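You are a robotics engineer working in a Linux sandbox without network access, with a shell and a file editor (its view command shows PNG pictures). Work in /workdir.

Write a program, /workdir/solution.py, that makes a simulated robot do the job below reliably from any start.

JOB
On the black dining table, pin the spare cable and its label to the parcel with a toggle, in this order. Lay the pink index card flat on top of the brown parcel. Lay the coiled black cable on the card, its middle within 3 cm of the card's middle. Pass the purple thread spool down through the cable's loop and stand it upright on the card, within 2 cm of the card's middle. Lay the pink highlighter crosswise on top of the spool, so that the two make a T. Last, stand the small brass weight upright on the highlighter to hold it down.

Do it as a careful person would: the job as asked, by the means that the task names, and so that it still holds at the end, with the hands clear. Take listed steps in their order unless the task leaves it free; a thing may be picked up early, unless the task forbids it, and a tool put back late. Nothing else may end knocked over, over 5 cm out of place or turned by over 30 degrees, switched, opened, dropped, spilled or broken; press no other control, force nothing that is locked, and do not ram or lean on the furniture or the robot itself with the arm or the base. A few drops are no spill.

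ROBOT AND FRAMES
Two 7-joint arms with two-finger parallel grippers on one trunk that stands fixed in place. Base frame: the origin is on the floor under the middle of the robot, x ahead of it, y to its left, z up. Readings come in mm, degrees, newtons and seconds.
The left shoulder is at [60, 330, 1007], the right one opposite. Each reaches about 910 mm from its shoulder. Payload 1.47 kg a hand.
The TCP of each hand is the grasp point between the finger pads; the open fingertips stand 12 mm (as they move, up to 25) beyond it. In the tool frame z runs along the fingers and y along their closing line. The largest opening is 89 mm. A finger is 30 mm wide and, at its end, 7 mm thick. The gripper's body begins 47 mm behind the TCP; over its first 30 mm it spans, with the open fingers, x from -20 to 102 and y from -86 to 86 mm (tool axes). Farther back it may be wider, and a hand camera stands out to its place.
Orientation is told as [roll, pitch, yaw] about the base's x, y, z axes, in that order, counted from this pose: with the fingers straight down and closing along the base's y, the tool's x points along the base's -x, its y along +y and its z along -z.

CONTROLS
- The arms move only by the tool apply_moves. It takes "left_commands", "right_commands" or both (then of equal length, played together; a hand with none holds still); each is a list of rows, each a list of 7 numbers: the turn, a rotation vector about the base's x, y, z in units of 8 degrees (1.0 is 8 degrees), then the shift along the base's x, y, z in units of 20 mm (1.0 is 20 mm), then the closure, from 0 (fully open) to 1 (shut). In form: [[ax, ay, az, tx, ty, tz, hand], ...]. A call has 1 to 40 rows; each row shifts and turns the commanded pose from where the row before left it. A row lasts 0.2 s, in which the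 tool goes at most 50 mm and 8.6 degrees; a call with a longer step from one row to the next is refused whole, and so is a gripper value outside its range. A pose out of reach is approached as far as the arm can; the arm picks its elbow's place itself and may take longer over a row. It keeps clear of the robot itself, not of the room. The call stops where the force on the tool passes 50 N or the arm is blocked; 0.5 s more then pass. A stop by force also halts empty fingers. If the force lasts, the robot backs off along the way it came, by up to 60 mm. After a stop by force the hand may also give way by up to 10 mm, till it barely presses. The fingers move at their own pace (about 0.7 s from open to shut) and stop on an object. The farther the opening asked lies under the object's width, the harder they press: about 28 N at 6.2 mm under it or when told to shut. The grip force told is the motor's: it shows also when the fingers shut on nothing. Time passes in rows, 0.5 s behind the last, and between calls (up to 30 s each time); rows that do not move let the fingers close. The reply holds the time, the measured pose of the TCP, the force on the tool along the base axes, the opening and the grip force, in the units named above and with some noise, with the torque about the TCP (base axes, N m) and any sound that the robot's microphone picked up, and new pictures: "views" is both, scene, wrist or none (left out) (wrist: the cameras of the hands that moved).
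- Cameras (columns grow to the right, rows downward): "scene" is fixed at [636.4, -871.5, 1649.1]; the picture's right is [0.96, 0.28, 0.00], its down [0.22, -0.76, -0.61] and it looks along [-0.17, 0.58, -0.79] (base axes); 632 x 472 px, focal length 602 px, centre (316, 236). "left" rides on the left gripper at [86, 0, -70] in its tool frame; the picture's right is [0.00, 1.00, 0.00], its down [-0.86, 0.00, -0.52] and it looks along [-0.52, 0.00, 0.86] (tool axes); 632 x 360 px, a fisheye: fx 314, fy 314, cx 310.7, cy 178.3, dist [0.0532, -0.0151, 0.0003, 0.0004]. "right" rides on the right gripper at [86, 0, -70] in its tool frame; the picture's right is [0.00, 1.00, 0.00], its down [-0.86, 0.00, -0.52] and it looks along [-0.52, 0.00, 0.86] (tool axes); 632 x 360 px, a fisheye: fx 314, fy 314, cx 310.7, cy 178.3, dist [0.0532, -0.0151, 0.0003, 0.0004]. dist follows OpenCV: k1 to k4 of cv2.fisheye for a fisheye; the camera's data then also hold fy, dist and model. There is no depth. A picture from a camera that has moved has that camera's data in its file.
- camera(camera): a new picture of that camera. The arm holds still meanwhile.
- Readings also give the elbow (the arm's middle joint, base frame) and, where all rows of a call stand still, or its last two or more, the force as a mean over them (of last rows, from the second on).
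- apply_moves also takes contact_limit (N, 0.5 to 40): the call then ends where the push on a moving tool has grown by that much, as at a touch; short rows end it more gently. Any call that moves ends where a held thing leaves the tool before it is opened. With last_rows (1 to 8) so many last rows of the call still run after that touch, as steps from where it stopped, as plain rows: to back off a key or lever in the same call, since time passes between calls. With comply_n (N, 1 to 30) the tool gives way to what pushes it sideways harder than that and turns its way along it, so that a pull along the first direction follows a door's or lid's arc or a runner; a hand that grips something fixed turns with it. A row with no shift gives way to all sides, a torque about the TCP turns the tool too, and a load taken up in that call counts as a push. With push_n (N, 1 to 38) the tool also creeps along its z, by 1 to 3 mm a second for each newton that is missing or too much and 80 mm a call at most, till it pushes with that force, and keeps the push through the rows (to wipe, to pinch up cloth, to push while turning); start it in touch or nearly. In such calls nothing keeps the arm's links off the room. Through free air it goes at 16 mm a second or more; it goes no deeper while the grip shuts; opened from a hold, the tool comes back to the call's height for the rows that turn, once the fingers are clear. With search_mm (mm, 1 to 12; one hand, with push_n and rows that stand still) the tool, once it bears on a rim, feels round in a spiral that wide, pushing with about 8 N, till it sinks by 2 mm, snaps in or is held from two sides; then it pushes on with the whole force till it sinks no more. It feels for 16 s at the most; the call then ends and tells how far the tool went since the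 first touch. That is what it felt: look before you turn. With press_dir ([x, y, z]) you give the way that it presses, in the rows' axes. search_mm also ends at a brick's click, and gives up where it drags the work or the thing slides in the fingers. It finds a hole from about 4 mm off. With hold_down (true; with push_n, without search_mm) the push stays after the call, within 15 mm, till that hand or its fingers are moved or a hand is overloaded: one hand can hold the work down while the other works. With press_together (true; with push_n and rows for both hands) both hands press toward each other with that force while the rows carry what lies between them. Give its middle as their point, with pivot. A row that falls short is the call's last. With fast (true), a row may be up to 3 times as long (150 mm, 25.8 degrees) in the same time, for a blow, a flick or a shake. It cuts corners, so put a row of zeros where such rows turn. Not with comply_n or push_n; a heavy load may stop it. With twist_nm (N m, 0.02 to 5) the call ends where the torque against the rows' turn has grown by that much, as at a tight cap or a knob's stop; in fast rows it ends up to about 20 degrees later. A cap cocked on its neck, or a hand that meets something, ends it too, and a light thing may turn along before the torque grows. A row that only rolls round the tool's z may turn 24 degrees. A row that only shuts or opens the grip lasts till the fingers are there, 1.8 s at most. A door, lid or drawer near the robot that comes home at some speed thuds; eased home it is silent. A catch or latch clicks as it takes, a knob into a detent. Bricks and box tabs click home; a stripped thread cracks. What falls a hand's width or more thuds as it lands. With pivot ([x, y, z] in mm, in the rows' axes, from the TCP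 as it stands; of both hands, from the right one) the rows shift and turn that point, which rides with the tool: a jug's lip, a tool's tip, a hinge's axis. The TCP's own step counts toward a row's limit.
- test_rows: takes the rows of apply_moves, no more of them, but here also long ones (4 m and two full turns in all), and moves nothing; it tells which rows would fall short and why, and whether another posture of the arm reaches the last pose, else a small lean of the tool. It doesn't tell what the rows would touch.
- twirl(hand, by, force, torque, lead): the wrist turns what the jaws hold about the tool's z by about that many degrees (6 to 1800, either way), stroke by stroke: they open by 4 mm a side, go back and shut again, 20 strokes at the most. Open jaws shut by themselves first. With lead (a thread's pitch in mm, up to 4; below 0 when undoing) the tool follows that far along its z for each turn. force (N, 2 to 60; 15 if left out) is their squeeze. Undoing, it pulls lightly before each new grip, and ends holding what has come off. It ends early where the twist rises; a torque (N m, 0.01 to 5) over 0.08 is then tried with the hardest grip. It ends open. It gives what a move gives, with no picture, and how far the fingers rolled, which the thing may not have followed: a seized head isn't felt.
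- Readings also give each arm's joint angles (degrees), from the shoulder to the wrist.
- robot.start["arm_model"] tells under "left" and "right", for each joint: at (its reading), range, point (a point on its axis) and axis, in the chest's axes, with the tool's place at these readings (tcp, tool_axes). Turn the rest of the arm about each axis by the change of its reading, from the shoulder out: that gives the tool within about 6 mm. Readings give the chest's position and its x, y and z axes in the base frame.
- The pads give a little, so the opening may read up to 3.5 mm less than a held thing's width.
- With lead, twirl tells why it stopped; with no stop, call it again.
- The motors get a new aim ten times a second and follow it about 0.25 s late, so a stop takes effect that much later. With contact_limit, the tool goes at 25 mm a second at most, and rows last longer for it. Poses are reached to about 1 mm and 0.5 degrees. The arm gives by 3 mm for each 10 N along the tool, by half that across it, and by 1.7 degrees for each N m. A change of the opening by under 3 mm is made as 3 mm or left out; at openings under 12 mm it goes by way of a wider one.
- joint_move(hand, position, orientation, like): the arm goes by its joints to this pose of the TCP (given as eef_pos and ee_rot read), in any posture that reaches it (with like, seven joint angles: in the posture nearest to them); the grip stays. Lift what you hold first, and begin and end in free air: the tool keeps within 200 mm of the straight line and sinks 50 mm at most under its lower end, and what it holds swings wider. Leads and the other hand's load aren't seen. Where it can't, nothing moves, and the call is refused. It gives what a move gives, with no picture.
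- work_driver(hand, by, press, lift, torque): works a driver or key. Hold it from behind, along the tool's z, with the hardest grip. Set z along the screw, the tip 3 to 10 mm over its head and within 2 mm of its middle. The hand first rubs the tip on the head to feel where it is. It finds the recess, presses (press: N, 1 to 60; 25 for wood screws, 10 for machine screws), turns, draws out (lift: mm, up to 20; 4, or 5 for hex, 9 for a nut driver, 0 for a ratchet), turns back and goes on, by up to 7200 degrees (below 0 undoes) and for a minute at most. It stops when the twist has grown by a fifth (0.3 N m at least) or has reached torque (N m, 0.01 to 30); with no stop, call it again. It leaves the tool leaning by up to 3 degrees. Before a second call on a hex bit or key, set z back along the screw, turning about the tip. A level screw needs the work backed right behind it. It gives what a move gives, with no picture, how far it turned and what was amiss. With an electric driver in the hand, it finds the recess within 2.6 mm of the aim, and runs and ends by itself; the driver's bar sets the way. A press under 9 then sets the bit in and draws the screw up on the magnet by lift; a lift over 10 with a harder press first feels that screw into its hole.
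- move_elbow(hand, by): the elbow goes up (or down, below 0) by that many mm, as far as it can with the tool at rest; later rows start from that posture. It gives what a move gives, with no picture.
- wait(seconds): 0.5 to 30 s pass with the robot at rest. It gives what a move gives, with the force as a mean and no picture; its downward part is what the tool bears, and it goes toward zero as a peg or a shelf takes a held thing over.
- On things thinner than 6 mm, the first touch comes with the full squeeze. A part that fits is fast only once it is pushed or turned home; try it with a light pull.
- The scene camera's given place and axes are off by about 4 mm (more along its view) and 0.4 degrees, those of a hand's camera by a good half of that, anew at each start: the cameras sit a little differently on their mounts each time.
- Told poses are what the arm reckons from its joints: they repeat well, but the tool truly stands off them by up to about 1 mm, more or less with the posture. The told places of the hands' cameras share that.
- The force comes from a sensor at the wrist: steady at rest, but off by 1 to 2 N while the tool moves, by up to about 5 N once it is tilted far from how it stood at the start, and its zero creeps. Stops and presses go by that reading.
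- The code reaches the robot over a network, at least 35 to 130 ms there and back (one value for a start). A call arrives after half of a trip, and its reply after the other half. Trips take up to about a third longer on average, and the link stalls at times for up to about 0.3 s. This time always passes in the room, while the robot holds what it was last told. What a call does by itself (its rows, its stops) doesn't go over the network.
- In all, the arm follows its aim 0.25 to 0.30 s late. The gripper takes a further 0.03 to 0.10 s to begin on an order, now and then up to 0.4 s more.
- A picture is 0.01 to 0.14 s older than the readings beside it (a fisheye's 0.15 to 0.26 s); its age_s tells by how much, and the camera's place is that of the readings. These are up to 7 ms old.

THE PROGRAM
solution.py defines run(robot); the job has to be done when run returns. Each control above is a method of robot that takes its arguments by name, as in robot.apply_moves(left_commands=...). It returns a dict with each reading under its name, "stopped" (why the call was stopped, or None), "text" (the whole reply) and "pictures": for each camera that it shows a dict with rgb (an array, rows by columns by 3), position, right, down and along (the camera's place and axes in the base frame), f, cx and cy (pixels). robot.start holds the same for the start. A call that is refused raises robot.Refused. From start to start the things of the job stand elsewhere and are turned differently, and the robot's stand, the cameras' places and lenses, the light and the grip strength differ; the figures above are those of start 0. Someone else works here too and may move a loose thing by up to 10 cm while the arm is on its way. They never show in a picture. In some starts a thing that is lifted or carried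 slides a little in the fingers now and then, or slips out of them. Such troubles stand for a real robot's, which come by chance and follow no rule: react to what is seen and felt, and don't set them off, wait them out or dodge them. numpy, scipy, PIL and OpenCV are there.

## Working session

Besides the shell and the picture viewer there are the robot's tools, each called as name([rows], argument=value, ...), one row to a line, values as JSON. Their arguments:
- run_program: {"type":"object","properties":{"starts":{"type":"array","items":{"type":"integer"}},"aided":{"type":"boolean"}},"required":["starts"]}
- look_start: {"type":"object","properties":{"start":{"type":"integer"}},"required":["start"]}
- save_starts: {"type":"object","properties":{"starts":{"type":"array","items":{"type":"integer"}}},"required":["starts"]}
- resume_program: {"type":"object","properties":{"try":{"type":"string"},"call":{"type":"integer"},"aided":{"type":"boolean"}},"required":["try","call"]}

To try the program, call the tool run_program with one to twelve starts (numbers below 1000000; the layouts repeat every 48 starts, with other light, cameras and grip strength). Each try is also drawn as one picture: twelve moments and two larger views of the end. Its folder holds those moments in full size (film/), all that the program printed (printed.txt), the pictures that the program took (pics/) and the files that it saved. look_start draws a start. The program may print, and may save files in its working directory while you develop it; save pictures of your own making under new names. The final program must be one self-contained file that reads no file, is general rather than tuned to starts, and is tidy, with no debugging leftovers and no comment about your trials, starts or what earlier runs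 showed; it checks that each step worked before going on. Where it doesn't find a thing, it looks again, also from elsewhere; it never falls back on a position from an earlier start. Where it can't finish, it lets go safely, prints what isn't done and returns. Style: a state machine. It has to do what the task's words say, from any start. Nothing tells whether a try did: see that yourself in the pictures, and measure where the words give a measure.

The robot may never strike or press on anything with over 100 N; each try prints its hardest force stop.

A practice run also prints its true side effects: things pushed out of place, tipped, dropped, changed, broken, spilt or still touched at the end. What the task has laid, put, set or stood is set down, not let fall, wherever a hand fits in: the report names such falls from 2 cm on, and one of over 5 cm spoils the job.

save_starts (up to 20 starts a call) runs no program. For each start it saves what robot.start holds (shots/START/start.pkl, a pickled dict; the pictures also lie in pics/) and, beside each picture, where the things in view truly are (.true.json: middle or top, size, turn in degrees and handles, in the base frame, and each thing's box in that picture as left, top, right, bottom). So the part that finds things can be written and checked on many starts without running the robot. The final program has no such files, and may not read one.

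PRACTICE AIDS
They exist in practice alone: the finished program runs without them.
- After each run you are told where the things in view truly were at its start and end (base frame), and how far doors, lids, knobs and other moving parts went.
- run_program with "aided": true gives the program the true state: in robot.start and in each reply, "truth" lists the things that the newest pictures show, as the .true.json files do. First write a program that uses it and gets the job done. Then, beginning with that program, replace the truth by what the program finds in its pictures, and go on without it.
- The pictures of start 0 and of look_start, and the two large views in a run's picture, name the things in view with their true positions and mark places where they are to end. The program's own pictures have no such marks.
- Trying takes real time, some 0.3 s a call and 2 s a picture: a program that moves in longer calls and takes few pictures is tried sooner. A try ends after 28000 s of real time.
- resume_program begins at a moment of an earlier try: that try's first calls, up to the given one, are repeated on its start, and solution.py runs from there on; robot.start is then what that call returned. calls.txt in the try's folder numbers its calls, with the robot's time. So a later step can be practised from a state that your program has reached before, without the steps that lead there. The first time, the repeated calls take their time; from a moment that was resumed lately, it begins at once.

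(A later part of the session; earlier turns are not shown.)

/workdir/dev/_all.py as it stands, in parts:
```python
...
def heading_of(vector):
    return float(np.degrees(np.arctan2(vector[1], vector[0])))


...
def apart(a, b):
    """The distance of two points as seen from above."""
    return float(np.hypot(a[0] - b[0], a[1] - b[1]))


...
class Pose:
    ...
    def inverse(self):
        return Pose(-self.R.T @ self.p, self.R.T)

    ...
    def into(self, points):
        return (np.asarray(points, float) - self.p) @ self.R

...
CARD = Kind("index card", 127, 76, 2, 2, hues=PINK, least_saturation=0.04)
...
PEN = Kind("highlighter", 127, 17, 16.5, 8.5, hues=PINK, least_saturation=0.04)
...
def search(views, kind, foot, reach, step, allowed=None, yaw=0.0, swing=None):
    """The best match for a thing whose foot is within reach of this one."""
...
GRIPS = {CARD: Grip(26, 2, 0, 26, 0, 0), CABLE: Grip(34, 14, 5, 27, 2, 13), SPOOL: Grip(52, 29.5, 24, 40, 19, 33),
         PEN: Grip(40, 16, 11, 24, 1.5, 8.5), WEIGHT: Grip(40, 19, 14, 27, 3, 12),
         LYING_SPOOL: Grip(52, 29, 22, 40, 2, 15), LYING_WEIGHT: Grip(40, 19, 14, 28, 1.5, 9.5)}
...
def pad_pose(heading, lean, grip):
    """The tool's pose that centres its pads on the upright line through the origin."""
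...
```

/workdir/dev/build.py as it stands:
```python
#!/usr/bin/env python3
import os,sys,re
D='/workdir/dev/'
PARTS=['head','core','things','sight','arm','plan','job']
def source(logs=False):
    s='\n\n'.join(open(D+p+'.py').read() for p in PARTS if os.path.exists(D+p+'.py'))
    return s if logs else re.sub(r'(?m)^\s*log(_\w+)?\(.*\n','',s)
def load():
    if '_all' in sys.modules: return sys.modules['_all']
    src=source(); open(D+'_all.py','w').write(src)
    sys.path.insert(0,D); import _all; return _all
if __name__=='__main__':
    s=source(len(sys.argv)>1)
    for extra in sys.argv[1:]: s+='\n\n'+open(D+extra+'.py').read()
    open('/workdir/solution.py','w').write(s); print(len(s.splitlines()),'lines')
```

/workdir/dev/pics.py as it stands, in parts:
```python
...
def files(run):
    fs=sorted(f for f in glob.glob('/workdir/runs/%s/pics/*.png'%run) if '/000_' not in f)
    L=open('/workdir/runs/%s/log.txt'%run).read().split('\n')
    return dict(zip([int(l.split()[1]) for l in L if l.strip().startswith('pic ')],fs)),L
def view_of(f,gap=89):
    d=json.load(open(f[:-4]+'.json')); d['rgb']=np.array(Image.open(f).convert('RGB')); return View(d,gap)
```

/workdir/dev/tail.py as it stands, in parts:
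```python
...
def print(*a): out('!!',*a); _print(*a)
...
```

```bash
cd /workdir/dev; sed -n 301,600p job.py; cat s.sh pics.py
```

```text
                arm.move(with_camera_at(near_rim + eye, 0, lean))
                views.append(arm.look())
            self.park(arm)
        self.scene.table = Table(views)
        self.search_table(views, SURVEY_ORDER)
        log_survey(self)
        self.find(PARCEL)
        return State.LOCATE

    def locate(self):
        self.errand = self.next_errand()
        view = self.find(self.errand)
        if self.errand is not CARD:
            return State.GRASP
        if self.things[CARD].raised:
            return State.SLIDE_CARD
        self.scene.table.refine(view, self.things[CARD])
        found = CardPlanner(self.scene, self.arms, self.finger_margin).pinch_here()
        if not found:
            return State.SLIDE_CARD
        self.arm, self.pinch = found
        return State.PINCH_CARD

    def slide_card(self):
        card = self.things[CARD]
        if card.raised:
            end = Pose(at_height(self.things[PARCEL].p, card.p[2]), card.pose.R)
        else:
            end, blockers, self.card_path = CardPlanner(self.scene, self.arms, self.finger_margin).slide()
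            if blockers:
                self.to_move.append(blockers[0])
                return State.LOCATE
        found = plan_slide(self.scene, self.arms, card, end)
        if not found:
            raise Trouble("neither hand can slide it from there")
        arm, hold = found
        start, shift, turn = card.pose @ hold, end.p - card.p, card.pose.turn_to(end)[2]
        # The card lags a little behind the fingers.
        finish = Pose(end.p + shift * min(0.15, 0.04 + 3.5 / (np.linalg.norm(shift) + 1e-6)),
                      about(2, np.clip(turn / 4, -6, 6)) @ end.R) @ hold
        arm.set_gap(SLIDE_GAP)
        self.travel(arm, start + UP * 30, [start, finish])
        arm.move(start + UP * 7, step=8)
        if not self.refresh(arm.look(), CARD, 10, strictness=0.4):
            return State.LOCATE
        over = arm.feel_down(start, limit=2)
        if over is None or over > 5:
            raise Trouble("the fingers did not come down on it")
        log_note(self, f"slide from {np.round(card.p)} {card.yaw:.0f} to {np.round(end.p)} {heading_of(end.R[:, 0]):.0f} over {over:.1f} lean {np.degrees(np.arccos(-start.R[2, 2])):.0f} h {tool_heading(start):.0f} {arm.side}")
        stopped = arm.drag(finish, SLIDE_PUSH)
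        self.things[CARD] = Thing(CARD, Pose(at_height((arm.pose @ hold.inverse()).p, end.p[2]), end.R))
        if stopped:
            raise Trouble(f"the slide was stopped: {stopped}")
        return State.CHECK if card.raised else State.LOCATE

    def pinch_card(self):
        arm, grip = self.arm, GRIPS[CARD]
        self.pinched_at = above, before, pose = self.pinch.approach(self.things[CARD].pose)
        log_note(self, f"{arm.side} {self.pinch}")
        arm.set_gap(grip.opening)
        self.travel(arm, above, [before, pose], by_joints=True)
        if not self.refresh(arm.look(), CARD, 10, strictness=0.5):
            return State.LOCATE
        arm.move(before, step=20)
        arm.settle(before)
        stopped = arm.play(pose, step=4, contact_limit=3)
        if not stopped:
            arm.set_gap(grip.squeeze)
        log_note(self, f"gap {arm.gap} {stopped}")
        if not arm.holds(grip):
            self.finger_margin = min(self.finger_margin + 5 * bool(stopped), 20)
            arm.set_gap(grip.opening)
            arm.move(before, above, step=20)
            raise Trouble("the fingers did not get hold of its side")
        arm.load, self.card_path = Thing(CARD, self.pinch.hold.inverse()), []
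        del self.things[CARD]
        arm.move(arm.aim + UP * 30, step=8)
        return State.LAY_CARD

    def lay_card(self):
        arm, parcel, hover = self.arm, self.things[PARCEL], UP * 2 * HOVER
        layings = [(self.pinch.laying(on_parcel, parcel, pitch), on_parcel, pitch)
                   for _, on_parcel, pitch in plan_layings(self.scene, arm, self.pinch)]
        if not layings:
            raise Trouble("the parcel is out of this hand's reach")
        path, on_parcel, pitch = next((laying for laying in layings if self.gets_to(arm, laying[0][0] + hover, laying[0])), layings[0])
        self.travel(arm, path[0] + hover, path)
        view = arm.look()
        arm.check_hold()
        seen = search([view], silhouette(view, parcel), parcel.p, 110, 1.5, yaw=parcel.yaw, swing=40)
        log_seen(self, Thing(PARCEL, seen.pose, seen.match), 110)
        if seen.match < 0.28:
            self.find(PARCEL)
            return State.LAY_CARD
        self.things[PARCEL] = Thing(PARCEL, seen.pose)
        if apart(seen.p, parcel.p) > 10 or abs(wrap(seen.yaw - parcel.yaw)) > 10:
            return State.LAY_CARD
        path = self.pinch.laying(on_parcel, self.things[PARCEL], pitch)
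        arm.move(path[0] + hover, step=10)
        over = arm.feel_down(path[0], beyond=3)
        log_note(self, f"over {over} gap {arm.gap} turn {heading_of(on_parcel.R[:, 0]):.0f} pitch {pitch}")
        arm.load, self.things[CARD] = None, Thing(CARD, seen.pose @ on_parcel)
        arm.set_gap(GRIPS[CARD].release)
        arm.move(*path[1:], step=5)
        arm.move(path[-1] + UP * 40, step=15)
        return State.CHECK

    def grasp(self):
        kind, thing = self.errand, self.things[self.errand]
        carry = None
        if thing.toppled:
            carry = plan_carry(self.scene, self.arms, thing, self.table_goals, righting_holds)
        elif kind is self.wanted:
            carry = plan_carry(self.scene, self.arms, thing, self.pile_goals)
        carry = carry or plan_carry(self.scene, self.arms, thing, self.table_goals)
        if not carry and not thing.raised and len(self.done) > 1:
            self.to_move += [kind, self.done[-1]]  # the pile is taken down until a hand fits in beside it
            return State.LOCATE
        if not carry:
            raise Trouble("neither hand can take it where it lies")
        arm, grip, above = carry.arm, GRIPS[thing.kind], UP * (thing.kind.height + 11)
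        self.arm, self.goal, pose = arm, carry.goals[0], thing.pose @ carry.hold
        arm.set_gap(grip.opening)
        self.travel(arm, pose + above, [pose])
        if not thing.toppled:
            if not self.refresh(arm.look(), kind, 10, strictness=0.6):
                return State.LOCATE
            pose = Pose(self.things[kind].p, self.things[kind].pose.R if kind.period else thing.pose.R) @ carry.hold
        arm.settle(pose + above)
        if arm.play(pose, step=3, contact_limit=2.5) and arm.pose.p[2] > pose.p[2] + 3:
            raise Trouble("a finger met something on the way down")
        arm.set_gap(grip.squeeze)
        log_note(self, f"gap {arm.gap} err {np.round(arm.pose.p - pose.p, 1)} lean {np.degrees(np.arccos(-pose.R[2, 2])):.0f} heading {tool_heading(pose):.0f} {arm.side} to {np.round(self.goal.p)}")
        if not arm.holds(grip):
            raise Trouble("the fingers did not shut on it")
        arm.load = Thing(carry.load.kind, carry.load.pose + (pose.p[2] - arm.pose.p[2]) * arm.pose.R[2])
        self.to_move = [other for other in self.to_move if other is not kind]
        del self.things[kind]
        if kind is PEN:
            self.pen_arm = None
        arm.move(arm.aim + UP * 20, step=8)
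        self.choose_goal(arm, carry.goals)
        return State.SET_DOWN

    def set_down(self):
        arm, kind = self.arm, self.errand
        on_pile = Thing(kind, self.goal).raised
        pose = self.goal @ arm.load.pose.inverse()
        self.travel(arm, pose + UP * HOVER, [pose + UP * 50, pose])
        log_held(self, arm)
        if on_pile:
            view = arm.look()
            arm.check_hold()
            aimed_at, self.goal = self.goal.p, self.follow_pile(view) @ self.goal
            if apart(aimed_at, self.goal.p) > 12:
                return State.SET_DOWN
            if kind in (CABLE, SPOOL):
                self.study_load(arm, view)
            if kind is WEIGHT:
                self.goal += arm.sideways * ((arm.carried.p - self.goal.p) @ arm.sideways + self.miss(view, self.things[PEN]))
            pose = self.goal @ arm.load.pose.inverse()
        arm.settle(pose + UP * HOVER)
        if on_pile and kind is WEIGHT:
            arm.feel_down(pose + UP * 3, beyond=0)
            return State.BALANCE
        over = arm.feel_down(pose)
        log_note(self, f"over {over} err {np.round(about(2, -tool_heading(pose)) @ (arm.pose.p - pose.p), 2)}")
        arm.check_hold()
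        if on_pile and (over is None or over > 11):
            raise Trouble("it does not come to rest at the right height")
        arm.steady()
        if on_pile and kind is PEN:
            # The pads centre the pen, so what it seems to be off is the camera's error.
            arm.camera_error += self.miss(arm.look(), arm.carried)
            self.pen_arm, self.pen_hold, self.trim = arm, arm.load.pose.inverse(), 0.0
            log_note(self, f"camera error {arm.camera_error:.2f}")
        self.let_go(arm)
        return State.CHECK

    def balance(self):
        """Brings the weight right over the pen's axis and eases the grip; if it then leans, takes hold of it again."""
        arm, grip, pen = self.arm, GRIPS[WEIGHT], self.things[PEN]
        arm.move(arm.aim + UP * 2.5, step=2)
        log_note(self, f"lifted miss {self.miss(arm.look(), pen):.2f} true {true_miss(arm)}")
        arm.land_aside(self.goal @ arm.load.pose.inverse(), self.miss(arm.look(), pen) + self.trim)
        view = arm.look()
        arm.check_hold()
        log_note(self, f"miss {self.miss(view, pen):.2f} true {true_miss(arm)}")
        if abs(self.miss(view, pen) + self.trim) > 0.8:
            return State.BALANCE
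        for gap in (grip.width + 4, grip.release):
            arm.set_gap(gap)
            arm.rest(1.5)
            before, view = view, arm.look()
            log_note(self, f"lean {(yellow_disc(view, arm.carried).p - yellow_disc(before, arm.carried).p) @ arm.sideways:.2f}")
            if not stayed_put(before, view, arm.carried):
                lean = yellow_disc(view, arm.carried).p - yellow_disc(before, arm.carried).p
                self.trim -= 0.4 * np.sign(lean @ arm.sideways)
                arm.set_gap(grip.squeeze)
                arm.check_hold()
                return State.BALANCE
        self.let_go(arm)
        return State.CHECK

    def check(self):
        """Looks at the pile, and counts as done what is seen to be in its place, from the bottom up."""
        for kind in self.pile[::-1]:
            for turned in (0, 40):
                view = self.look_at(self.things[kind].p + UP * kind.level, turned, 210)
                if CARD in self.done and CARD in self.pile:
                    self.follow_pile(view)
                if self.refresh(view, kind, 25, strictness=0.8):
                    break
            else:
                print(f"{kind.name}: it is not where it was put")
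                self.things[kind] = stray(kind, self.things[kind])
                continue
            for lower in self.pile[:-1]:
                strictness = 1.2 if lower is SPOOL else 0.6
                if not self.refresh(view, lower, 3, strictness):
                    self.refresh(view, lower, 20, strictness)
            break
        self.done = self.rightly_placed()
        for kind in ORDER:
            if kind in self.things and not self.things[kind].match:
                self.find(kind)
        self.done = self.rightly_placed()
        log_check(self)
        return State.LOCATE if len(self.done) < len(ORDER) else State.RETREAT

    def rightly_placed(self):
        pairs = itertools.takewhile(lambda pair: pair[0] is pair[1] and self.in_place(pair[0]), zip(ORDER, self.pile))
        return [kind for kind, _ in pairs]

    def recover(self):
        """Frees the hands: what they still hold goes on the table, what they have lost is looked for below them."""
        if not self.scene or PARCEL not in self.things:
            return State.SURVEY
        for arm in self.arms:
            arm.rest(1.0)
            if arm.load and not arm.holds(GRIPS[arm.load.kind]):
                lost, arm.load = arm.carried, None
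                arrived = self.errand is not CARD and apart(lost.p, self.goal.p) < 15
                self.things[self.errand] = Thing(lost.kind, self.goal) if arrived else stray(self.errand, lost)
            if not arm.load and not arm.parked and arm.gap < GRIPS[self.errand].opening - 3:
                arm.set_gap(GRIPS[self.errand].opening)
        if self.arm and self.arm.load:
            return State.LAY_CARD if self.errand is CARD else self.put_down(self.arm)
        return State.CHECK

    def give_up(self):
        """Puts back on the table what a hand still holds."""
        arm = self.arm
        if arm and arm.load and self.errand is CARD:
            above, before, pose = self.pinched_at
            self.travel(arm, pose + UP * 30, [pose, before, above])
            arm.move(pose, step=5)
            arm.load = None
            arm.set_gap(GRIPS[CARD].release)
            arm.move(before, above, step=10)
        elif arm and arm.load:
            self.put_down(arm)
        return State.RETREAT

    def retreat(self):
        """Draws the arms back; a hand that could not be freed lets go where it gets to bear on something."""
        for arm in self.arms if self.scene else ():
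            if arm.load:
                arm.play(Pose(at_height(arm.pose.p, TABLE_TOP), arm.pose.R), step=4, contact_limit=2)
                arm.load = None
            if arm.gap < GRIPS[self.errand].opening - 3:
                arm.set_gap(GRIPS[self.errand].opening)
            self.park(arm)
        return State.DONE


def run(robot):
    Job(robot).run()
#!/bin/bash
# summary of a run's logs
for d in /workdir/runs/$1_start*; do echo "== $(basename $d)"; grep -E "^!!|^end|Traceback|stop: .*(50|block)|lean -?[0-9]+\.|stance|^    miss" $d/log.txt | cut -c1-150; grep "    done" $d/log.txt | tail -1; done
import sys,glob,json,re; sys.path.insert(0,'/workdir/dev')
import build; A=build.load(); globals().update({k:v for k,v in vars(A).items() if not k.startswith('__')})
from PIL import Image
def files(run):
    fs=sorted(f for f in glob.glob('/workdir/runs/%s/pics/*.png'%run) if '/000_' not in f)
    L=open('/workdir/runs/%s/log.txt'%run).read().split('\n')
    return dict(zip([int(l.split()[1]) for l in L if l.strip().startswith('pic ')],fs)),L
def view_of(f,gap=89):
    d=json.load(open(f[:-4]+'.json')); d['rgb']=np.array(Image.open(f).convert('RGB')); return View(d,gap)
```

```bash
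cd /workdir; ls runs | tail -50 | tr '\n' ' '; echo; sed -n '/GRASP highlighter/,/CHECK highlighter/p' runs/035_start43/log.txt | cut -c1-170 | head -60; cat dev/t_follow.py
```

```text
020_start7 021_start7 022_start6 023_start0 023_start11 023_start12 023_start7 023_start8 023_start9 024_start0 025_start0 026_start14 026_start16 026_start17 026_start18 026_start19 026_start20 026_start21 026_start22 027_start21 028_start22 029_start22 030_start22 031_start22 032_start21 033_start21 034_start22 034_start23 034_start25 034_start26 034_start27 034_start29 034_start30 034_start32 034_start33 034_start35 034_start36 034_start37 035_start2 035_start23 035_start38 035_start39 035_start40 035_start41 035_start42 035_start43 035_start44 035_start45 035_start46 035_start47 
GRASP highlighter  t=222 call 147
      swing to [-14.6, -64.0, -13.7, 156.8, -0.3, 57.9, -23.8]
      T highlighter [417.0, 219.0, 749.0] yaw 89.0 tilt 0 [740.0, 757.0]
      T highlighter [416.0, 216.0, 749.0] yaw 89.0 tilt 0 [740.0, 757.0]
      pic 156 right
    seen highlighter r10 m0.46 [419. 273. 740.] -91 err [ 2.8 56.8] -0.5
    gap 16.9 err [ 0.6 -0.  -0.8] lean 31 heading 89 right to [743.   7. 817.]
SET_DOWN highlighter  t=244 call 161
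      pic 165 right
    held off [-56.7   0.3  -0.2] tilt 0
      pic 167 right
    follow 0.23 [-1. -1.  0.]
    over -0.10001516512909348 err [-0.31 -1.21 -0.1 ]
      pic 173 right
    camera error 2.30
      T highlighter [608.0, -34.0, 749.0] yaw 15.0 tilt 110 [737.0, 760.0]
CHECK highlighter  t=264 call 176
GRASP highlighter  t=282 call 199
      pic 205 right
    seen highlighter r10 m0.86 [607. -34. 740.] 15 err [-1.1  0.1] 0.2
    gap 15.5 err [-0.3 -0.2 -0.1] lean 31 heading 15 right to [741.   8. 817.]
SET_DOWN highlighter  t=294 call 210
      pic 214 right
    held off [ 1.5  0.8 -2.9] tilt 108
      pic 216 right
    follow 0.18 [0. 0. 0.]
    follow wide 0.42 [ 0.  -0.3  0. ]
    over 0.09999961149037517 err [-0.14  0.61  0.1 ]
      pic 221 right
    camera error 0.73
CHECK highlighter  t=311 call 224
from pics import *
NAMES={'index card':CARD,'small parcel':PARCEL,'coiled cable':CABLE,'thread spool':SPOOL,'highlighter':PEN,'brass weight':WEIGHT}
def true_thing(k,c,yaw,z):
    p=np.array(c,float)
    if k is CABLE: p=p-about(2,yaw)@[19.5,-2.5,0]
    return standing(k,at_height(p,z),yaw)
def cshift(view,things,reach):
    total=0
    for thing in things:
        margin=int(np.abs(thing.kind.outline[:,0]).max())+4
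        patch=Patch([view],thing.p+UP*thing.kind.level,reach+margin,1.0)
        total+=scan(patch,thing.kind,[thing.yaw])[0][margin:-margin,margin:-margin]
    peak=np.unravel_index(total.argmax(),total.shape)
    return np.array([peak[1]-reach,peak[0]-reach,0.]),total[peak]/len(things)
rng=np.random.default_rng(0); R=[]
for d in sorted(glob.glob('/workdir/runs/034*')+glob.glob('/workdir/runs/026*')):
    run=d.split('/')[-1]; s=int(run.split('start')[1]); F,L=files(run); T={}
    for t in json.load(open('/workdir/shots/%d/pics/000_scene.true.json'%(s%48)))['things']:
        if t['name']=='small parcel': P=true_thing(PARCEL,t['centre'],t['yaw'],740)
    for l in L:
        m=re.match(r'\s+T (.*) (\[.*\]) yaw (\S+) tilt (\d+) \[(\S+),',l)
        if m: k=NAMES[m[1]]; T[k]=true_thing(k,eval(m[2]),float(m[3]),float(m[5]))
    done=0; row=[]
    fin=json.load(open('/workdir/dev/ends.json')).get(run)
    if not fin: continue
    T={NAMES[n]:true_thing(NAMES[n],c,y,{'index card':775,'coiled cable':777,'thread spool':777,'highlighter':817,'brass weight':833}[n]) for n,(c,y) in fin.items() if n!='small parcel'}
    for i,l in enumerate(L):
        if re.match(r'[A-Z_]+ ',l): st,er=l.split()[:2]
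        if l.startswith('    done'): done=int(l.split()[1])
        if l.strip().startswith('pic '): last=int(l.split()[1])
        if 'follow' in l and 'wide' not in l:
            v=view_of(F[last],{'cable':12,'spool':29,'highlighter':16,'weight':19}.get(er,26) if st=='SET_DOWN' else 40)
            off=np.r_[rng.normal(0,2,2),0]
            pile=[Thing(k,T[k].pose+off+np.r_[rng.normal(0,.5,2),0]) for k in ORDER[:done]]
            old=search([v],CARD,pile[0].p,10,1.0,yaw=pile[0].yaw,swing=3)
            a,ma=cshift(v,pile,10); b,mb=cshift(v,pile+[Thing(replace(PARCEL,hues=None),P.pose+off)],10)
            _,mx=cshift(v,[Thing(t.kind,t.pose+[40,30,0]) for t in pile],10)
            R.append([apart(old.p,T[CARD].p),np.linalg.norm(a+off),np.linalg.norm(b+off),old.match,ma,mb,mx,st=='SET_DOWN',done])
            if max(R[-1][:3])>6: print(run,last,st,er,np.round(R[-1][:7],2))
R=np.array(R); np.save('/tmp/R.npy',R); print(len(R),np.round(np.percentile(R[:,:7],[0,5,50,95,100],axis=0),2))
```

```bash
cd /workdir/dev; cat > t_wide.py <<'E'
from pics import *
from multiprocessing import Pool
def one(d):
    run=d.split('/')[-1]; F,L=files(run); res=[]
    for i,l in enumerate(L):
        if re.match(r'[A-Z_]+ ',l): st,er=l.split()[:2]
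        if l.strip().startswith('pic '): last=int(l.split()[1])
        m=re.match(r'\s+seen (highlighter|index card) r(10|14) m(\S+) \[(.*?)\] (\S+) err \[(.*?)\]',l)
        if m:
            k=PEN if m[1]=='highlighter' else CARD
            p=np.array(m[4].split(),float); err=np.r_[np.array(m[6].split(),float),0]
            if p[2]>750 or last not in F: continue
            gap={'GRASP':40,'SLIDE_CARD':40,'PINCH_CARD':26}.get(st,40)
            v=view_of(F[last],gap)
            t=search([v],k,p,k.length/2+10,1.0,yaw=float(m[5]),swing=10)
            res.append((run,last,st,m[1],float(m[3]),t.match,apart(t.p,p),apart(t.p,p-err)))
    return res
if __name__=='__main__':
    R=sum(Pool(4).map(one,sorted(glob.glob('/workdir/runs/03[45]*')+glob.glob('/workdir/runs/026*'))),[])
    print(len(R))
    for r in R:
        if r[6]>3 or r[4]<0.55: print(r[:4],np.round(r[4:],2))
    for st in('GRASP','SLIDE_CARD','PINCH_CARD','LOCATE'):
        a=np.array([r[4:] for r in R if r[2]==st]); print(st,len(a),np.round(np.percentile(a,[0,10,50,100],axis=0),2).tolist())
E
nproc; time python3 t_wide.py
```

```text
2
267
('026_start14', 39, 'SLIDE_CARD', 'index card') [0.51 0.5  0.61 4.77]
('026_start16', 46, 'LOCATE', 'index card') [ 0.21  0.61 70.26  4.42]
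('026_start16', 53, 'SLIDE_CARD', 'index card') [0.39 0.39 3.35 5.85]
('026_start16', 70, 'SLIDE_CARD', 'index card') [0.43 0.41 0.56 6.16]
('026_start17', 51, 'LOCATE', 'index card') [0.53 0.85 0.4  2.79]
('026_start21', 44, 'LOCATE', 'index card') [ 0.33  0.84 46.19  5.43]
('026_start22', 42, 'SLIDE_CARD', 'index card') [0.5  0.5  0.52 1.21]
('026_start22', 52, 'LOCATE', 'index card') [0.33 0.9  0.45 1.59]
('034_start22', 41, 'SLIDE_CARD', 'index card') [0.51 0.52 0.39 1.65]
('034_start22', 59, 'SLIDE_CARD', 'index card') [0.51 0.51 0.23 1.31]
('034_start22', 67, 'LOCATE', 'index card') [ 0.34  0.9  11.56  2.42]
('034_start22', 145, 'LOCATE', 'highlighter') [0.46 0.46 0.29 8.84]
('034_start27', 40, 'SLIDE_CARD', 'index card') [0.48 0.47 0.4  2.95]
('034_start30', 39, 'SLIDE_CARD', 'index card') [0.5  0.5  0.36 1.36]
('034_start30', 114, 'LOCATE', 'highlighter') [0.42 0.44 0.23 1.5 ]
('034_start33', 66, 'SLIDE_CARD', 'index card') [0.53 0.55 0.08 2.98]
('034_start33', 91, 'LOCATE', 'index card') [0.29 0.78 0.51 5.11]
('034_start33', 98, 'PINCH_CARD', 'index card') [ 0.41  0.8   0.35 10.21]
('034_start35', 39, 'SLIDE_CARD', 'index card') [0.52 0.52 0.33 1.96]
('034_start35', 54, 'SLIDE_CARD', 'index card') [0.51 0.51 0.41 2.69]
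('034_start35', 90, 'SLIDE_CARD', 'index card') [0.51 0.51 0.34 2.7 ]
('034_start35', 99, 'LOCATE', 'index card') [0.3  0.89 0.4  2.54]
('034_start36', 47, 'LOCATE', 'index card') [0.5  0.94 0.46 1.75]
('035_start38', 56, 'SLIDE_CARD', 'index card') [0.52 0.53 0.21 0.31]
('035_start40', 39, 'SLIDE_CARD', 'index card') [0.42 0.42 0.29 2.71]
('035_start40', 47, 'LOCATE', 'index card') [0.58 0.66 4.99 9.17]
('035_start41', 66, 'SLIDE_CARD', 'index card') [0.46 0.48 0.28 4.99]
('035_start43', 156, 'GRASP', 'highlighter') [ 0.46  0.47 19.01 37.86]
('035_start44', 47, 'LOCATE', 'index card') [0.51 0.85 0.52 0.97]
('035_start46', 51, 'LOCATE', 'index card') [0.53 0.89 0.18 3.49]
GRASP 44 [[0.46, 0.47, 0.06, 0.4], [0.77, 0.77, 0.18, 1.24], [0.82, 0.83, 0.41, 2.79], [0.88, 0.89, 19.01, 37.86]]
SLIDE_CARD 48 [[0.39, 0.39, 0.04, 0.23], [0.49, 0.49, 0.17, 0.85], [0.58, 0.59, 0.37, 2.67], [0.7, 0.71, 3.35, 6.16]]
PINCH_CARD 34 [[0.41, 0.59, 0.06, 0.78], [0.63, 0.66, 0.18, 1.36], [0.82, 0.82, 0.37, 3.15], [0.93, 0.93, 2.69, 10.21]]
LOCATE 141 [[0.21, 0.44, 0.03, 0.12], [0.58, 0.76, 0.2, 1.19], [0.89, 0.89, 0.41, 2.71], [0.95, 0.95, 70.26, 9.17]]
real	0m30.685s
user	0m55.120s
sys	0m1.435s
```

```bash
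cd /workdir; grep -h -A1 -B3 "SET_DOWN highlighter" -A8 runs/03[45]*/log.txt runs/026*/log.txt | grep "held off" | tr '\n' ';' | sed 's/    held off//g'; echo; for k in cable spool weight; do echo $k; grep -h -A8 "SET_DOWN $k" runs/03[45]*/log.txt runs/026*/log.txt | grep "held off" | tr '\n' ';' | sed 's/    held off//g'; echo; done
```

```text
 [ 1.1 -1.1 -0.8] tilt 0; [ 1.5 -0.1  1. ] tilt 1; [ 2.5  0.2 -0.1] tilt 3; [-1.9 -0.1 -0.3] tilt 1; [-1.  -0.2  1. ] tilt 1; [ 0.4  1.  -0.1] tilt 0; [-0.1  0.4 -3.4] tilt 0; [-3.2  0.4 -0.4] tilt 1; [ 1.3  0.9 -1.5] tilt 9; [ 1.2  0.5 -0.7] tilt 1; [-0.6 -2.   0.9] tilt 1; [ 3.5  0.2 -2.7] tilt 18; [0.6 0.4 0.1] tilt 1; [ 0.3  0.5 -0.5] tilt 1; [-0.6  0.6 -0.6] tilt 1; [-0.   0.4 -0.8] tilt 5; [ 0.7  0.5 -0.2] tilt 5; [ 1.8 -0.4 -0.7] tilt 5; [ 0.2 -0.3 -1.4] tilt 5; [ 0.7 -0.4 -1.4] tilt 5; [-0.   0.8 -0.7] tilt 4; [-0.1 -2.3 -0.7] tilt 5; [ 0.1 -0.  -1.1] tilt 5; [-0.1 -0.2 -1.5] tilt 5; [ 0.7  0.4 -1. ] tilt 5; [ 0.1 -0.4 -1.5] tilt 5; [-3.3 -0.4 -1. ] tilt 4; [ 0.1  0.5 -0.4] tilt 7; [-1.9  0.2 -1. ] tilt 6; [-2.2  0.3 -1. ] tilt 6; [ 1.2  0.1 -0.2] tilt 1; [-0.3 -0.1 -0.1] tilt 1; [-56.7   0.3  -0.2] tilt 0; [ 1.5  0.8 -2.9] tilt 108; [ 1.1 -1.1  0.4] tilt 0; [ 3.1 -0.1 -0.2] tilt 0; [-1.8  7.   0.9] tilt 0; [-1.2  0.1 -0.7] tilt 6; [-1.6  0.2 -1. ] tilt 6; [-2.6 -0.3 -0.8] tilt 3; [-3.   0.1 -0.7] tilt 3; [-2.4  0.6 -1.1] tilt 10; [-1.8 -0.  -1.3] tilt 10; [-2.2 -0.4 -1.9] tilt 18; [-3.4  0.4 -2.2] tilt 18; [-2.9  0.4 -3.3] tilt 24; [-2.3  0.1 -2.4] tilt 23; [-2.9  0.5 -1.7] tilt 21; [-2.7  0.1 -2.3] tilt 21; [-3.2  0.2 -2.9] tilt 24; [-3.2 -0.  -3.6] tilt 23; [-2.1 -0.3 -3.2] tilt 25; [-1.7  0.4 -3.1] tilt 25; [-3.4  0.5 -3.1] tilt 21; [-3.4  0.2 -2.9] tilt 21; [-2.4  0.5 -2.9] tilt 21; [-2.4  0.2 -2.4] tilt 21; [-3.1  0.8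 -2.7] tilt 22; [-2.7  0.1 -3.5] tilt 22; [-2.9  0.8 -2.7] tilt 21; [-3.  -0.1 -3. ] tilt 21; [ 1.4 -1.8 -0.7] tilt 1; [ 0.6 -0.8 -1. ] tilt 7; [-4.   0.9  0.4] tilt 1; [-0.8  0.8 -2.2] tilt 2; [-1.3  0.6  1. ] tilt 1; [ 0.9 -0.7  0.2] tilt 0; [ 5.7 -0.1 -0.3] tilt 1;
cable
 [ 0.9 -2.3 -0.6] tilt 1; [ 1.5  0.  -0. ] tilt 0; [ 1.2 -2.4  0.2] tilt 0; [ 1.3 -3.  -0.4] tilt 1; [ 0.6 -1.3 -0. ] tilt 1; [ 2.  -2.7 -0.8] tilt 1; [ 1.4 -0.7  0.2] tilt 0; [ 0.6 -2.8 -2.7] tilt 3; [ 0.8 -1.2 -0.2] tilt 1; [ 2.2 -3.7 -0.2] tilt 1; [ 0.9 -2.2 -0. ] tilt 0; [ 1.  -4.2 -2.7] tilt 2; [ 1.5 -2.5  0.5] tilt 1; [ 1.5 -0.2 -1. ] tilt 1; [ 0.3 -0.8 -2.8] tilt 1; [ 0.2 -1.8 -0.4] tilt 2; [ 0.2 -2.9 -0.6] tilt 1; [ 1.  -1.3 -1. ] tilt 1; [ 0.7  0.3 -2.5] tilt 1; [0.9 0.  0. ] tilt 0; [ 1.  -3.7  0.1] tilt 1; [ 1.  -2.3  0.3] tilt 0; [  0.2  -2.6 -12.1] tilt 7; [0.9 1.  0.9] tilt 1; [ 0.9 -4.5  0.1] tilt 1; [ 1.6 -2.3 -0.2] tilt 0; [ 1.1 -1.4  0. ] tilt 1; [ 0.6 -2.   0.2] tilt 1; [ 1.8 -3.8 -0.3] tilt 1; [ 1.4 -4.2 -0.4] tilt 1; [ 0.8 -2.8 -0.8] tilt 0;
spool
 [-0.9 -0.1  0.2] tilt 0; [-0.7  0.2 -0.7] tilt 0; [-1.1 -0.5 -0.3] tilt 0; [-2.9  1.1  0.6] tilt 0; [-3.2  0.3 -0.2] tilt 0; [-0.6  1.1 -0.5] tilt 0; [-1.6 -0.3  0.6] tilt 0; [-0.6  0.7 -4. ] tilt 1; [-1.   0.2 -0. ] tilt 0; [-0.  -0.5 -0.3] tilt 0; [-0.7  0.7  1.4] tilt 0; [ 0.8 -0.9  0.8] tilt 0; [-0.7  0.5 -0.2] tilt 0; [ 0.3 -0.4 -0.3] tilt 1; [1.4 0.4 0.1] tilt 0; [ 0.4 -0.3 -0.5] tilt 0; [ 0.7 -0.7  0.1] tilt 0; [ 4.1 -1.  -0.6] tilt 1; [-3.4 -0.7 -0.4] tilt 0; [-1.7 -0.4 -0.1] tilt 0; [ 0.2 -0.2  0.6] tilt 0; [-1.7  0.   0.3] tilt 0; [-0.3  0.1 -0. ] tilt 0; [-1.1  0.2 -4.1] tilt 0; [-0.9  0.3  0.3] tilt 0; [-1.4  0.1 -0.3] tilt 0; [ 2.3 -1.6 -0.3] tilt 0; [ 1.2 -0.4 -0.5] tilt 0; [-2.2  1.   0.8] tilt 0; [ 1.2  0.1 -0.4] tilt 0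; [-1.3  0.4 -0.2] tilt 0; [ 0.4 -0.4 -0.3] tilt 0; [-0.8 -0.5 -0.7] tilt 0;
weight
 [ 0.8 -0.8  0.9] tilt 0; [-1.4  0.9  1.1] tilt 0; [ 1.4 -0.5 -0.2] tilt 1; [-0.8 -0.2 -0.5] tilt 0; [-3.7 -0.1  0.4] tilt 0; [-0.7  1.2  0.6] tilt 0; [-2.4  1.3  0.3] tilt 1; [-0.6  0.4 -0.2] tilt 0; [-1.6 -0.4 -0.3] tilt 0; [ 3.1  0.9 -0.2] tilt 0; [-1.2  1.4 -0.1] tilt 0; [ 0.5 -1.4 -0.4] tilt 0; [ 0.7  0.1 -0.4] tilt 1; [-1.2  0.8 -0.1] tilt 0; [-1.9  1.   0.3] tilt 0; [ 0.7  0.  -1. ] tilt 1; [-1.6 -0.1 -0.1] tilt 0; [3.7 0.5 0.5] tilt 0; [-0.8  0.6 -0.6] tilt 0; [-3.8 -0.6  0. ] tilt 0; [-0.6  0.1 -0.1] tilt 1; [-2.6 -0.5  0. ] tilt 0; [0.3 0.5 0.1] tilt 0; [-2.4  0.2 -0.2] tilt 0; [-0.2  0.3  0.5] tilt 0; [-2.4  1.1 -0.5] tilt 0; [ 1.2  0.6 -0.8] tilt 0; [ 1.3 -1.4 -0.1] tilt 1; [ 0.8 -0.5 -0.1] tilt 1; [-0.9  0.9  0.7] tilt 0; [ 1.5 -0.1  0.3] tilt 0; [-0.5  1.6  0.3] tilt 0; [-3.9  1.9  0.6] tilt 0; [-0.3 -0.7 -0.7] tilt 1; [ 2.7 -0.4 -0.3] tilt 0;
```

```bash
cd /workdir/dev; cat > t_inhand.py <<'E'
from pics import *
from multiprocessing import Pool
def one(d):
    run=d.split('/')[-1]; F,L=files(run); res=[]; st=er=None
    for i,l in enumerate(L):
        if re.match(r'[A-Z_]+ ',l): st,er=l.split()[:2]
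        if st=='SET_DOWN' and er=='highlighter' and 'held off' in l and L[i+1].strip().startswith('pic') and 'follow' in L[i+2]:
            off=np.array(re.search(r'\[(.*?)\]',l)[1].split(),float)
            v=view_of(F[int(L[i+1].split()[1])],16)
            lean=np.degrees(np.arccos(-v.tool.R[2,2]))
            c=v.tool@pad_pose(0,lean,GRIPS[PEN]).inverse()
            t=search([v],PEN,c.p,60,1.0,yaw=heading_of(c.R[:,0]),swing=4)
            res.append((run,round(lean),off,np.round(c.into(t.p),1),round(t.match,2)))
    return res
if __name__=='__main__':
    R=sum(Pool(2).map(one,sorted(glob.glob('/workdir/runs/03[45]*')+glob.glob('/workdir/runs/026*'))),[])
    for r in R:
        if r[0]!='035_start47' : print(*r)
E
time python3 t_inhand.py
```

```text
026_start14 52 [ 1.4 -1.8 -0.7] [ 2.4  2.9 -0. ] 0.27
026_start16 31 [ 0.6 -0.8 -1. ] [ 1.1  3.1 -0. ] 0.36
026_start17 42 [-4.   0.9  0.4] [ 1.6 -2.4 -0. ] 0.36
026_start18 42 [-0.8  0.8 -2.2] [18.  -2.1  0. ] 0.36
026_start19 31 [-1.3  0.6  1. ] [ 1.7 -3.4  0. ] 0.28
026_start20 31 [ 0.9 -0.7  0.2] [ 0.1 -4.4 -0. ] 0.32
026_start21 31 [ 5.7 -0.1 -0.3] [ 1.7 -3.1 -0. ] 0.33
034_start22 52 [ 1.1 -1.1 -0.8] [ 2.  -3.4 -0. ] 0.28
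034_start25 31 [ 1.5 -0.1  1. ] [ 2.4 -4.7  0. ] 0.39
034_start26 42 [ 2.5  0.2 -0.1] [1. 3. 0.] 0.33
034_start27 42 [-1.9 -0.1 -0.3] [ 1.6 -3.2 -0. ] 0.3
034_start29 31 [-1.  -0.2  1. ] [ 2.1 -4.2 -0. ] 0.36
034_start30 31 [ 0.4  1.  -0.1] [ 2.2 -4.  -0. ] 0.37
034_start32 31 [-0.1  0.4 -3.4] [ 1.3 -6.3  0. ] 0.36
034_start33 42 [-3.2  0.4 -0.4] [ 0.9 -5.7  0. ] 0.32
034_start35 52 [ 1.3  0.9 -1.5] [ 2.7  3.2 -0. ] 0.35
034_start36 31 [ 1.2  0.5 -0.7] [ 0.8 -1.9  0. ] 0.32
034_start37 42 [-0.6 -2.   0.9] [ 3.5 -3.   0. ] 0.33
035_start2 20 [ 3.5  0.2 -2.7] [ 2.  -0.1 -0. ] 0.33
035_start23 31 [0.6 0.4 0.1] [ 0.6 -6.  -0. ] 0.32
035_start23 31 [ 0.3  0.5 -0.5] [ 0.1 -5.5  0. ] 0.32
035_start23 31 [-0.6  0.6 -0.6] [ 0.6 -4.9  0. ] 0.32
035_start23 31 [-0.   0.4 -0.8] [ 0.7 -6.   0. ] 0.33
035_start23 31 [ 0.7  0.5 -0.2] [ 0.2 -5.  -0. ] 0.28
035_start23 31 [ 1.8 -0.4 -0.7] [ 0.7 -6.  -0. ] 0.34
035_start23 31 [ 0.2 -0.3 -1.4] [ 0.1 -4.   0. ] 0.28
035_start23 31 [ 0.7 -0.4 -1.4] [ 0.7 -6.1 -0. ] 0.33
035_start23 31 [-0.   0.8 -0.7] [0.8 3.3 0. ] 0.27
035_start23 31 [-0.1 -2.3 -0.7] [ 0.9 -6.2  0. ] 0.34
035_start23 31 [ 0.1 -0.  -1.1] [ 0.2 -1.2 -0. ] 0.28
035_start23 31 [-0.1 -0.2 -1.5] [ 0.7 -6.2  0. ] 0.34
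035_start23 31 [ 0.7  0.4 -1. ] [ 0.5 -1.3  0. ] 0.28
035_start23 31 [ 0.1 -0.4 -1.5] [ 0.7 -6.3  0. ] 0.33
035_start38 31 [-3.3 -0.4 -1. ] [-0.8  3.7 -0. ] 0.3
035_start39 31 [ 0.1  0.5 -0.4] [1.8 2.8 0. ] 0.37
035_start40 31 [-1.9  0.2 -1. ] [-0.1  3.9 -0. ] 0.43
035_start40 31 [-2.2  0.3 -1. ] [-0.1  3.9 -0. ] 0.42
035_start41 30 [ 1.2  0.1 -0.2] [ 1.8 -1.9 -0. ] 0.37
035_start42 20 [-0.3 -0.1 -0.1] [ 0.8 -3.9  0. ] 0.3
035_start43 31 [-56.7   0.3  -0.2] [-19.3  40.4   0.3] 0.11
035_start43 31 [ 1.5  0.8 -2.9] [ 1.5 -1.1 -0. ] 0.33
035_start44 31 [ 1.1 -1.1  0.4] [ 0.9 -3.   0. ] 0.34
035_start45 31 [ 3.1 -0.1 -0.2] [ 1.7  9.2 -0.1] 0.29
035_start46 31 [-1.8  7.   0.9] [ 0.9 10.  -0.1] 0.32
real	0m3.363s
user	0m5.265s
sys	0m0.373s
```

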